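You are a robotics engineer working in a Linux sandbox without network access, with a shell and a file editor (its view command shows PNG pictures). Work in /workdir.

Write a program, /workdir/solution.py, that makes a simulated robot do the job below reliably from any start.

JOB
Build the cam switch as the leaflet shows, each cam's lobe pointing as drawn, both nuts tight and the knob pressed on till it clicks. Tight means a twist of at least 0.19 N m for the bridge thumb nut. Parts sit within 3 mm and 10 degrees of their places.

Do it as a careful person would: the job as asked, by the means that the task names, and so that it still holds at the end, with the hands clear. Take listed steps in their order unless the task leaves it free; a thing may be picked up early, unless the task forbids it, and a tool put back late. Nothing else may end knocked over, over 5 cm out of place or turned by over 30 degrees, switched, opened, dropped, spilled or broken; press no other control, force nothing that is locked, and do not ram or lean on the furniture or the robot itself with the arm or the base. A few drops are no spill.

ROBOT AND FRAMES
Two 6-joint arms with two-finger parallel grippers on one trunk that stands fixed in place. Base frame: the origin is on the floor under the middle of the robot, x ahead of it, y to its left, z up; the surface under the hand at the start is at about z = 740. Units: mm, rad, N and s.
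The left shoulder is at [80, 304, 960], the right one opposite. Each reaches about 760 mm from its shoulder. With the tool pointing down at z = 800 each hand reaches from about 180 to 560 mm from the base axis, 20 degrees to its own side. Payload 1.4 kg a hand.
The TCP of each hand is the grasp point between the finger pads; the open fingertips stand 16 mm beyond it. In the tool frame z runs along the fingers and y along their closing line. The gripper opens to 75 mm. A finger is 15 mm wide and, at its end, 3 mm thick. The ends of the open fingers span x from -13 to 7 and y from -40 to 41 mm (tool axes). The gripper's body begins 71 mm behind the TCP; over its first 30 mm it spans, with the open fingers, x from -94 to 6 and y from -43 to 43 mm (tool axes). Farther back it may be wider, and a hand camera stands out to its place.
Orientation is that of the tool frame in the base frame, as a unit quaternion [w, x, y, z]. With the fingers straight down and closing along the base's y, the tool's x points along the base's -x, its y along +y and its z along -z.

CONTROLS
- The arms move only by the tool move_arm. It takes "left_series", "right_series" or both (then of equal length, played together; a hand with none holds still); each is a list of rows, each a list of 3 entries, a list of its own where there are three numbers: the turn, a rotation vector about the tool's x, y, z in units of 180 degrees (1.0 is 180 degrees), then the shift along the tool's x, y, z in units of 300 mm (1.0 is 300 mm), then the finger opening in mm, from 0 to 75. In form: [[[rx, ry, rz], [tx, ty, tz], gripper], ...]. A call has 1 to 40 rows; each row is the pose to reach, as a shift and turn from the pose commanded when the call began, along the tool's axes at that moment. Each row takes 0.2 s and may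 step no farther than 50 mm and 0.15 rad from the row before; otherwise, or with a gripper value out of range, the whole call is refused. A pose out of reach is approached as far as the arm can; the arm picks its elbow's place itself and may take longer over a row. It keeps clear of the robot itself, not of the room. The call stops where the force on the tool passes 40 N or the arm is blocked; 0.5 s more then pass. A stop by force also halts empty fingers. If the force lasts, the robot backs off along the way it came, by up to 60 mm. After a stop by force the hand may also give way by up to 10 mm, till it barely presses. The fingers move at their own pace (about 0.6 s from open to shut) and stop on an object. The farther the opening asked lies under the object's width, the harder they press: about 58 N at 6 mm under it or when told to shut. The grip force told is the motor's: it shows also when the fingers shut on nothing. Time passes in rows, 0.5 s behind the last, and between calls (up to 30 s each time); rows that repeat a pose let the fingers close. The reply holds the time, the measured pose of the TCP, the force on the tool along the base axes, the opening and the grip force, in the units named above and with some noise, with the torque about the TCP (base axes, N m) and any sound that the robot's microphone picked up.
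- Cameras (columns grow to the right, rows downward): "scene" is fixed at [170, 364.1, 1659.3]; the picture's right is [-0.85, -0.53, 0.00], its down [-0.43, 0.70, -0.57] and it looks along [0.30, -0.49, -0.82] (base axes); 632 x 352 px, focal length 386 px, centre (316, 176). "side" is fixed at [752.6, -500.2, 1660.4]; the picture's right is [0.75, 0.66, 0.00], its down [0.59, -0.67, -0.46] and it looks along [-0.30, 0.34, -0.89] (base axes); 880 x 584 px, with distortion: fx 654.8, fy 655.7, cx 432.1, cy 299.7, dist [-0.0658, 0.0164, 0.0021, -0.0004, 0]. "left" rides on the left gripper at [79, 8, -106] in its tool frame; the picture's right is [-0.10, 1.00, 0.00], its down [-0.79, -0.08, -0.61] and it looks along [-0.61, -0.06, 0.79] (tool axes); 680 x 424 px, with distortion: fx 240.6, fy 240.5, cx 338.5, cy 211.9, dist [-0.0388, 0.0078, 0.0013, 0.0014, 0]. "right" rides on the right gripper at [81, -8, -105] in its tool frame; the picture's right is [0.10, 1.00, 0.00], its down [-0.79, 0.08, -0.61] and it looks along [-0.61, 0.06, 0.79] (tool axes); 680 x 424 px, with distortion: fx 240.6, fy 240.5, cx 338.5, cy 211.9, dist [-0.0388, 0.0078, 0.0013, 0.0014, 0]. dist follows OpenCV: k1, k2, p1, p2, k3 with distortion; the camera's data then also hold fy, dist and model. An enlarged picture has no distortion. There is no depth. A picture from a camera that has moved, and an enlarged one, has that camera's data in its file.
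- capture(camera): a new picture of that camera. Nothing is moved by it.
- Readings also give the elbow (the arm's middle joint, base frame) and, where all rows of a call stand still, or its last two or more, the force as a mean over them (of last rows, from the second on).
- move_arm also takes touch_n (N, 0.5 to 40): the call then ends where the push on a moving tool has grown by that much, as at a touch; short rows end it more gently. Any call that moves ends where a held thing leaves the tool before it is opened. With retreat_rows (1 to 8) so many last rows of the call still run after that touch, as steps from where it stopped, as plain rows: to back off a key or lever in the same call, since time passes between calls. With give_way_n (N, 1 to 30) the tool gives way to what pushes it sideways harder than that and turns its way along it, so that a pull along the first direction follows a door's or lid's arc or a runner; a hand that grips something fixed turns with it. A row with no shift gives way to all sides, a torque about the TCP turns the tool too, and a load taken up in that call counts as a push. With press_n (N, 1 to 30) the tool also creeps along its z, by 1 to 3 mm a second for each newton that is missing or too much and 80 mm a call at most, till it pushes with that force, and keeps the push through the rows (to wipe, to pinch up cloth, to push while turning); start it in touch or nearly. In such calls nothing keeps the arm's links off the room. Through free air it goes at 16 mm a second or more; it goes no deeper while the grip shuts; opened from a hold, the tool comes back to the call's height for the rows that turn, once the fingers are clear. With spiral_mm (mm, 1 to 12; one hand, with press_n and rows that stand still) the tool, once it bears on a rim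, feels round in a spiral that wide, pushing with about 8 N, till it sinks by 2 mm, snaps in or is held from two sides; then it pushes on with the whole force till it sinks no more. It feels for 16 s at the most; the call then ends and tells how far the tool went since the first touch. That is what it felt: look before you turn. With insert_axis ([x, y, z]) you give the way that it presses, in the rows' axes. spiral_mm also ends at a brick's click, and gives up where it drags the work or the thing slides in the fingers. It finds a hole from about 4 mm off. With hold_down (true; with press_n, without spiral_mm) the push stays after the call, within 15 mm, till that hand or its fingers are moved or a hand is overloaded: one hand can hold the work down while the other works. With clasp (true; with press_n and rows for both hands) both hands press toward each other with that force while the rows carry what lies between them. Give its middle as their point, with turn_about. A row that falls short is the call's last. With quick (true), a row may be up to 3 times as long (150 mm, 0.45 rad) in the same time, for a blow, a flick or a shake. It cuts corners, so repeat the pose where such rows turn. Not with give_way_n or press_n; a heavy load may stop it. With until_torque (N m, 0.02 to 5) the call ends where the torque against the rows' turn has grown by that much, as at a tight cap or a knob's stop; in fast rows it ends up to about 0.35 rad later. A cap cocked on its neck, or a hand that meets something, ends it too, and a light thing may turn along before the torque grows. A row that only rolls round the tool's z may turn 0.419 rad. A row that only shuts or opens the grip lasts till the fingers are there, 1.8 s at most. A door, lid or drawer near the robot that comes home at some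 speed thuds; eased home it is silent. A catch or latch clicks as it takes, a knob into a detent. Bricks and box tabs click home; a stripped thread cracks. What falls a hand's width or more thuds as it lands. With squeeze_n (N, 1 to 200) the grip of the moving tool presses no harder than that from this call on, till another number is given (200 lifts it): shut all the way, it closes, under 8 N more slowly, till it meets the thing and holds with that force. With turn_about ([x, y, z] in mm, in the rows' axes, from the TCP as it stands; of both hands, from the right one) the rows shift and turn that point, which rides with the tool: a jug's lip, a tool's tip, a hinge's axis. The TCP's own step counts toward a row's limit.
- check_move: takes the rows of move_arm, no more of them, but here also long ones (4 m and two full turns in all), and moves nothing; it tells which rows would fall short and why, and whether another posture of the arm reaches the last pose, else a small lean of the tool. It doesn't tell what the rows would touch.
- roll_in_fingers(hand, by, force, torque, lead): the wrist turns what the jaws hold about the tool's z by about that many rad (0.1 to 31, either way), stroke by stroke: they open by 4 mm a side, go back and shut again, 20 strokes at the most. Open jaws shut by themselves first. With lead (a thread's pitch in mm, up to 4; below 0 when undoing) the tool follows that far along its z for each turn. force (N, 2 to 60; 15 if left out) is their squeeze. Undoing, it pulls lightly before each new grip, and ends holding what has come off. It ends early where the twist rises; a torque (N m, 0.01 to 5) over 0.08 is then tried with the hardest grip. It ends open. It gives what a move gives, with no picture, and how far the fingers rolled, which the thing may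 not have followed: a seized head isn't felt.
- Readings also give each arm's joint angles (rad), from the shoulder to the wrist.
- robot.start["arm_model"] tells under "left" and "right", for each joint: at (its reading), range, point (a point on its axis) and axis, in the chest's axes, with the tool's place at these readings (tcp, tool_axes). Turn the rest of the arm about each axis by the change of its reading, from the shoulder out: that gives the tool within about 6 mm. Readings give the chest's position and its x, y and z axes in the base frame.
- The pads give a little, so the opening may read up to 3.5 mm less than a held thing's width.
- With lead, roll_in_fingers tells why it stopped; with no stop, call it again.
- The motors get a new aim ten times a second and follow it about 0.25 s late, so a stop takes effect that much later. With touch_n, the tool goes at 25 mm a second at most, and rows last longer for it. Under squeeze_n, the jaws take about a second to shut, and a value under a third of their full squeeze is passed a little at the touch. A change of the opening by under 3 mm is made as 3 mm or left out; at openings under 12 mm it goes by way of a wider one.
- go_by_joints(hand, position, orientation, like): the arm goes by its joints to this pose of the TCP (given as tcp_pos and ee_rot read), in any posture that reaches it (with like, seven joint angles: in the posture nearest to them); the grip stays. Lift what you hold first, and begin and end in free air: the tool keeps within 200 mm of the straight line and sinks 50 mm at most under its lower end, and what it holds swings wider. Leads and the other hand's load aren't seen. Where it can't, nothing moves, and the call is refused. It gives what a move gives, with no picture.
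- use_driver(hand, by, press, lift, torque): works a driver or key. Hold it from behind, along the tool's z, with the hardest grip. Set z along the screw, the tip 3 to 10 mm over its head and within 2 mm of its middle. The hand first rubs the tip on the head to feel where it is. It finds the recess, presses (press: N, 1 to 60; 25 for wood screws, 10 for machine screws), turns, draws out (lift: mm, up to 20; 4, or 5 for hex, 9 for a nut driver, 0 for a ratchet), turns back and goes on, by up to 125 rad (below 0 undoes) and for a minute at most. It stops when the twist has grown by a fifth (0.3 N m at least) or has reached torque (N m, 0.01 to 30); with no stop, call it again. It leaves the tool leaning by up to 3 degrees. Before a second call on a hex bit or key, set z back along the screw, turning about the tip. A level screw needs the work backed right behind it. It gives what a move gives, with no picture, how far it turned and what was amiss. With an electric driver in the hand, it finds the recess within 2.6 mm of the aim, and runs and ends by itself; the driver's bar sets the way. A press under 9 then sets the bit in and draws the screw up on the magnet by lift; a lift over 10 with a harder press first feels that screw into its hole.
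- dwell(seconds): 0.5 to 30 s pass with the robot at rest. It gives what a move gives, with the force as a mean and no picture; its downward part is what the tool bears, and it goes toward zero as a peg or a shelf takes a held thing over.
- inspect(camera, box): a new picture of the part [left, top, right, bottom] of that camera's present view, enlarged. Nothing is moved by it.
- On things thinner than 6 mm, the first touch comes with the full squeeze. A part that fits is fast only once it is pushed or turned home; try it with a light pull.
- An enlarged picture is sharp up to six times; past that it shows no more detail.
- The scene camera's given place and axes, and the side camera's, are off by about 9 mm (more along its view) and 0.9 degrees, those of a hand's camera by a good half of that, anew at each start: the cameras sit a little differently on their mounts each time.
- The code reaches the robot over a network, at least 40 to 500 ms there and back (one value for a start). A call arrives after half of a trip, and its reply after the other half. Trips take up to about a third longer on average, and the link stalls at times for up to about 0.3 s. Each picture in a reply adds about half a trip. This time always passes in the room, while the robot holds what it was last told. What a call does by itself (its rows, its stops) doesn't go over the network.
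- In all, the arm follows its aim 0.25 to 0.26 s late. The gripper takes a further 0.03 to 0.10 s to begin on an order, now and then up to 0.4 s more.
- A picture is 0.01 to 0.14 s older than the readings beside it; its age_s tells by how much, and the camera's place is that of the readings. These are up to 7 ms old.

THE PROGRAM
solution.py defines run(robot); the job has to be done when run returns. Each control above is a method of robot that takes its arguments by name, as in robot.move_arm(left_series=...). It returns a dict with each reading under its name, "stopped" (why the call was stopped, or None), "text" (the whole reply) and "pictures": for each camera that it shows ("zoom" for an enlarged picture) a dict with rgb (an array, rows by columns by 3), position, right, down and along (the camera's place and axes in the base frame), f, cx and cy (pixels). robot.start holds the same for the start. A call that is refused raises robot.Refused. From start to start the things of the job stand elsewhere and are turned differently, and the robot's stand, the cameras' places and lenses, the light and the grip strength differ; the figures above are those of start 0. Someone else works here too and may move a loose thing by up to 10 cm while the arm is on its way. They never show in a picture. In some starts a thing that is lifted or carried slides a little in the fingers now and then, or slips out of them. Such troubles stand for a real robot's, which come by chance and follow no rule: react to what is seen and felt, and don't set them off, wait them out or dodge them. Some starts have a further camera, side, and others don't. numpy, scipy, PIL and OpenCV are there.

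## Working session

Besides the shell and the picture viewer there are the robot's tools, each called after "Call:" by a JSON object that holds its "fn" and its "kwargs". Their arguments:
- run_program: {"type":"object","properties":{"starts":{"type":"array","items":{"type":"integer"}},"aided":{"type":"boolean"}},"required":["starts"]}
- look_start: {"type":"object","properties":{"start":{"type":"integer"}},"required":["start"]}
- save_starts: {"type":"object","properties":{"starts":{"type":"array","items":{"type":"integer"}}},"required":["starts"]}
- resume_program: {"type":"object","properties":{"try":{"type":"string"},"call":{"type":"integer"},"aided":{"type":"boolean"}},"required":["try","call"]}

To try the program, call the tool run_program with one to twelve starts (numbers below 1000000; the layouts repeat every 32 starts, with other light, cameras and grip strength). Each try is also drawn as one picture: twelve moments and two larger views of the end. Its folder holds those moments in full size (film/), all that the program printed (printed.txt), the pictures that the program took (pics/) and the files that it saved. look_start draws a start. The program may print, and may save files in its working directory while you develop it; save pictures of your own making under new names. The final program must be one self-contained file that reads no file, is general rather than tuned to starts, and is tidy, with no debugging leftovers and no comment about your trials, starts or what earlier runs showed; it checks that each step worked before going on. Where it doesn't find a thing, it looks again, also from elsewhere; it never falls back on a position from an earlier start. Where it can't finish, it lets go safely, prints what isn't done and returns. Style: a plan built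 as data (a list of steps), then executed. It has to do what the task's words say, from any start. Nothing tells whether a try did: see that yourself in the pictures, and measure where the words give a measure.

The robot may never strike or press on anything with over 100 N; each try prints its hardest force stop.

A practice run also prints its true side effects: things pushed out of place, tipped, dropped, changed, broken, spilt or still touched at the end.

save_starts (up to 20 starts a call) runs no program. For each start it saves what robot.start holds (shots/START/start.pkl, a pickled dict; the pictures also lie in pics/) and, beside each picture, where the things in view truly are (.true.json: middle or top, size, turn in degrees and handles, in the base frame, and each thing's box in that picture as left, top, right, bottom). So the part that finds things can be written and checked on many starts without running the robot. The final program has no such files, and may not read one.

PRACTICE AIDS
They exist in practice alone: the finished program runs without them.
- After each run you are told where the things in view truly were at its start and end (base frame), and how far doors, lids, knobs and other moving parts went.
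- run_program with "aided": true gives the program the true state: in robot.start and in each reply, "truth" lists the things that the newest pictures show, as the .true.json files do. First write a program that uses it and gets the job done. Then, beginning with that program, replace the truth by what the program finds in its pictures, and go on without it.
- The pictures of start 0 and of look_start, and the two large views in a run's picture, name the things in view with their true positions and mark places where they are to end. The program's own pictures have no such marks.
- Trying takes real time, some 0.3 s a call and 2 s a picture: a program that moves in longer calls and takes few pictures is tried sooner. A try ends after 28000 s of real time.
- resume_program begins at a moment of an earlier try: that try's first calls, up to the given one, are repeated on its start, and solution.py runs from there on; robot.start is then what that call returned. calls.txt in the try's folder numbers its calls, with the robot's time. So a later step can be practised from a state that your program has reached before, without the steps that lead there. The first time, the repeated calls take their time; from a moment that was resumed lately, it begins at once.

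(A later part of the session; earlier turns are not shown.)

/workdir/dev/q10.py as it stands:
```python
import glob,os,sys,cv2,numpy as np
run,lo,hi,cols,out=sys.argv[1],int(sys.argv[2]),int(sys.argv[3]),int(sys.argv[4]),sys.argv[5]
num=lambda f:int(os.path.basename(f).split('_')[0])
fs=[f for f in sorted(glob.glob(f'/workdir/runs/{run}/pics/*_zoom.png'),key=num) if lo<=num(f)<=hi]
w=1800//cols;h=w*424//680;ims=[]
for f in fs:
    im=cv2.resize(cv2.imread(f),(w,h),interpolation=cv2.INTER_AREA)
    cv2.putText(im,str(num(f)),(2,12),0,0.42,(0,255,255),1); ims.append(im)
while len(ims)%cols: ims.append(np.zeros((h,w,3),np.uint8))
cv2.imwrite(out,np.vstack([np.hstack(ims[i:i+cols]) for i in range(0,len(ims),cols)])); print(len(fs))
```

View /workdir/v/b126.png

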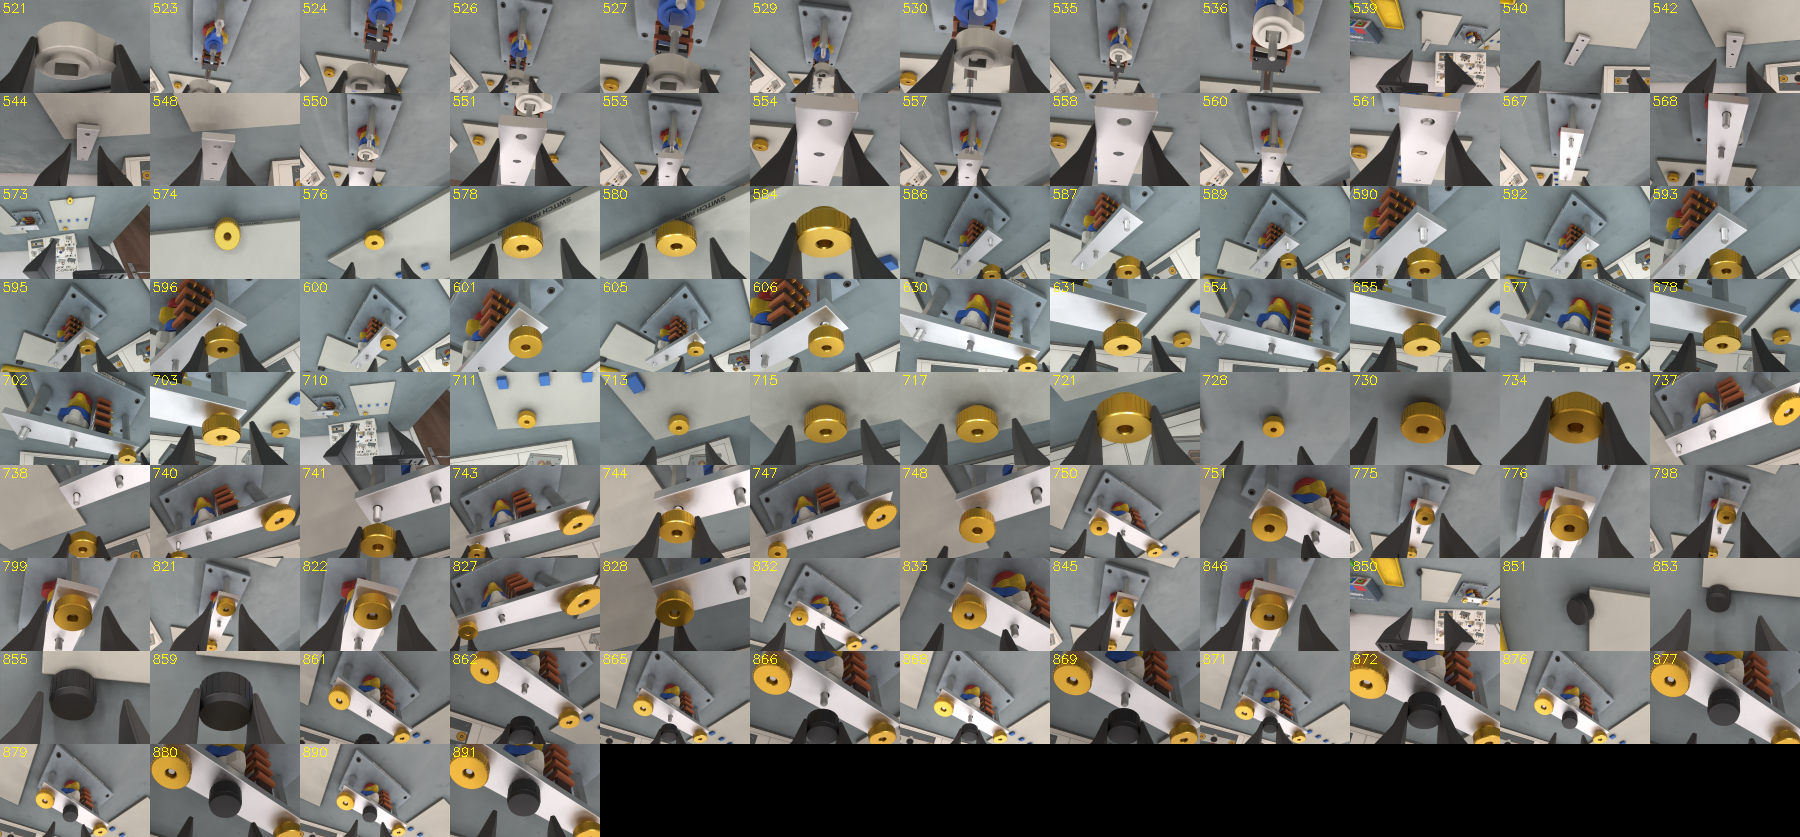

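View /workdir/v/b129.png

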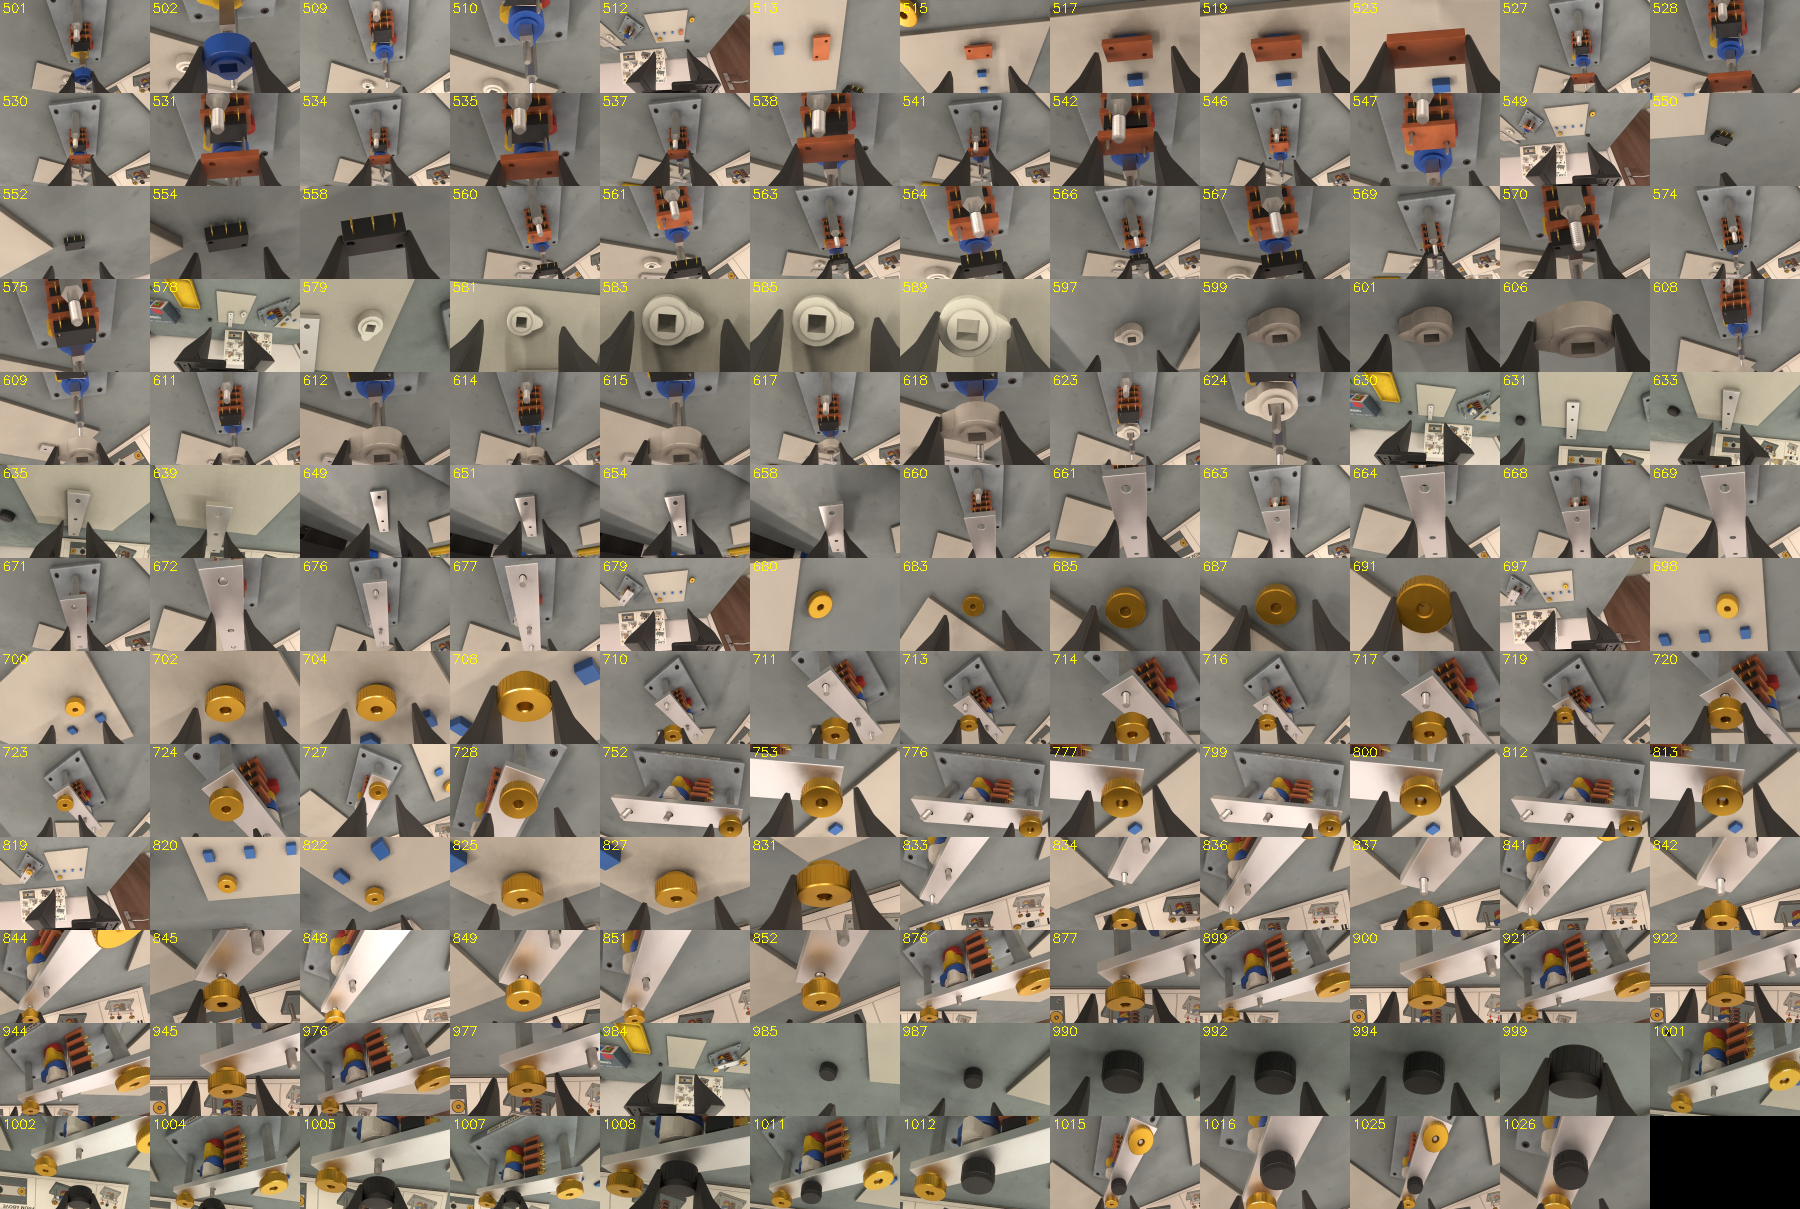

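```bash
cd /workdir; python3 dev/q10.py 041_start129 679 698 3 v/c129.png; cmp solution.py runs/041_start129/solution.py && echo same; grep -n "#" solution.py | grep -i "start\|trial\|run \|earlier\|try" ; grep -n "print(" solution.py
```

```text
8
same
1544:            print("The cam switch is built.")
1546:            print(f"Stopped: {trouble}. Not done:", ", ".join(step.kind.name for step in PLAN[self.number:]))
1569:            print(f"Trying again: {trouble}.")
1913:                print(f"The {self.kind.name} holds against {twists[-1]:.2f} N m.")
1922:            print("The knob has clicked home.")
```

View /workdir/v/c129.png

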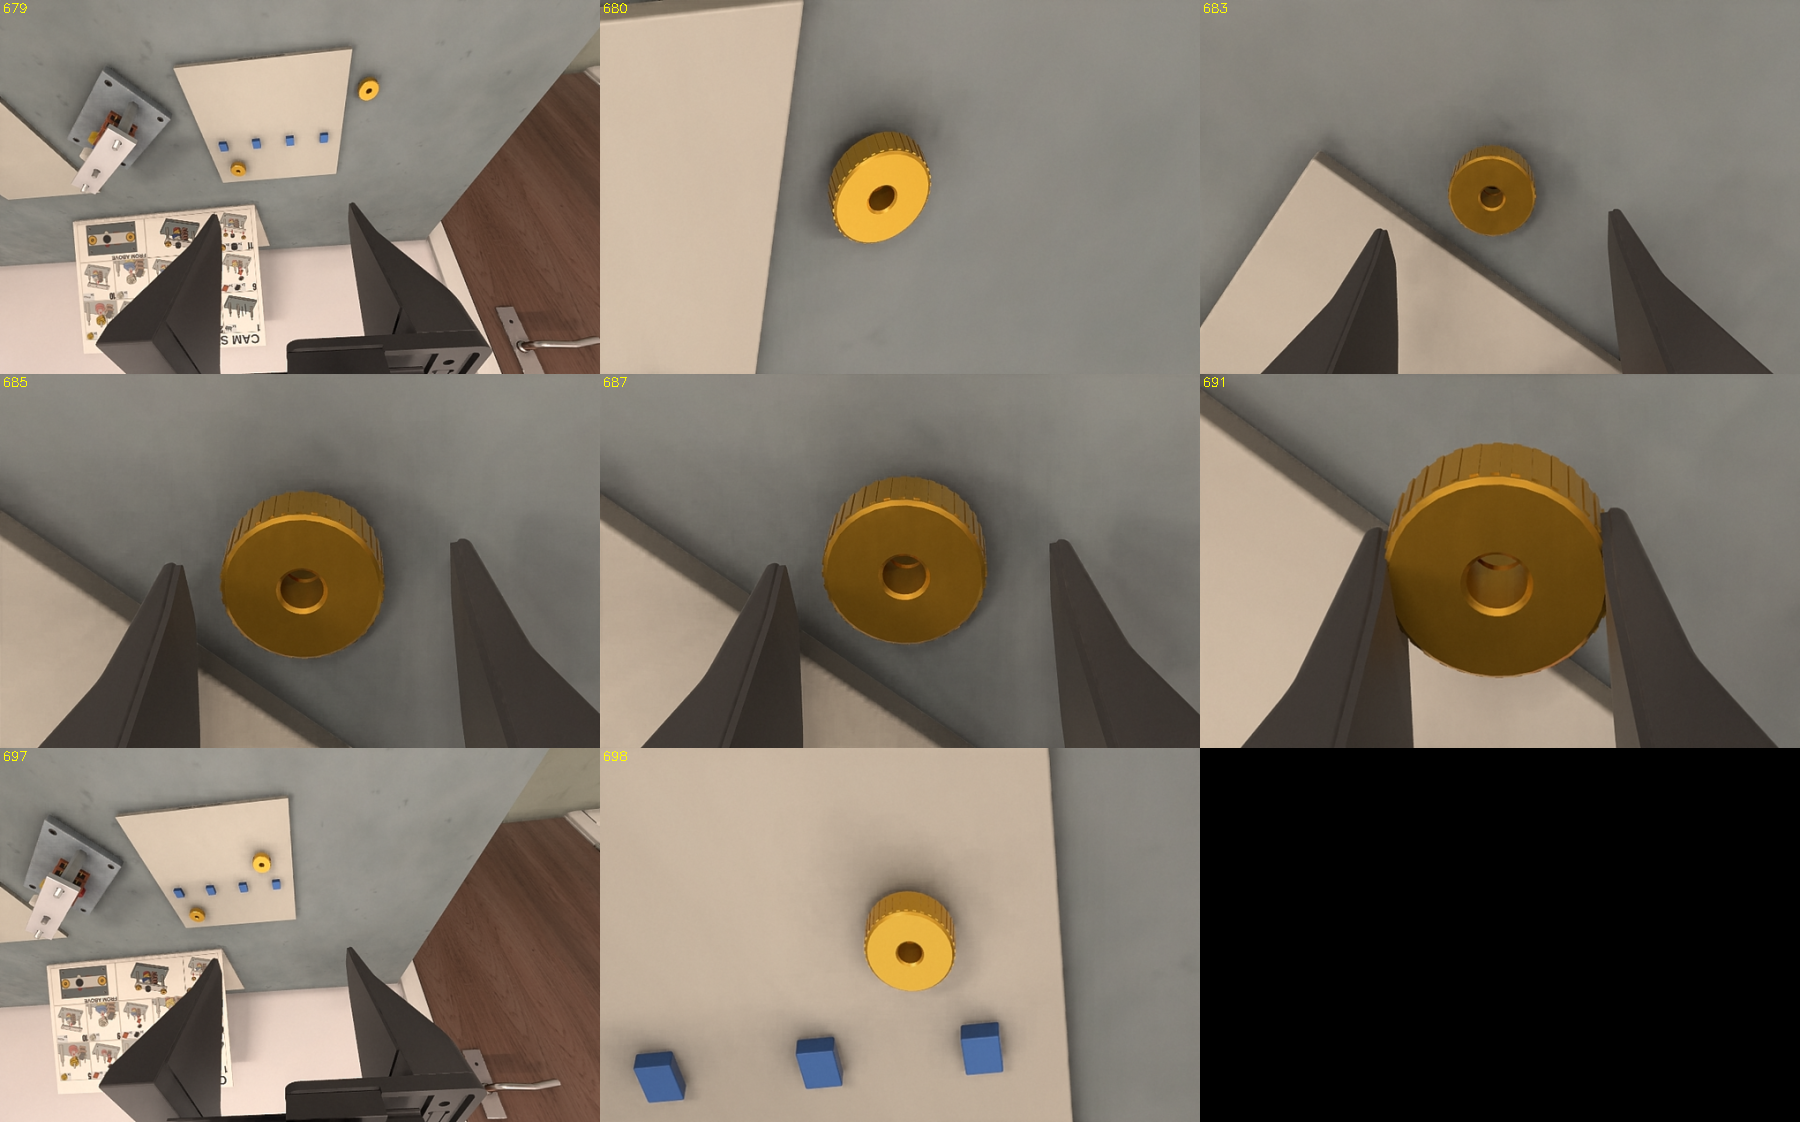

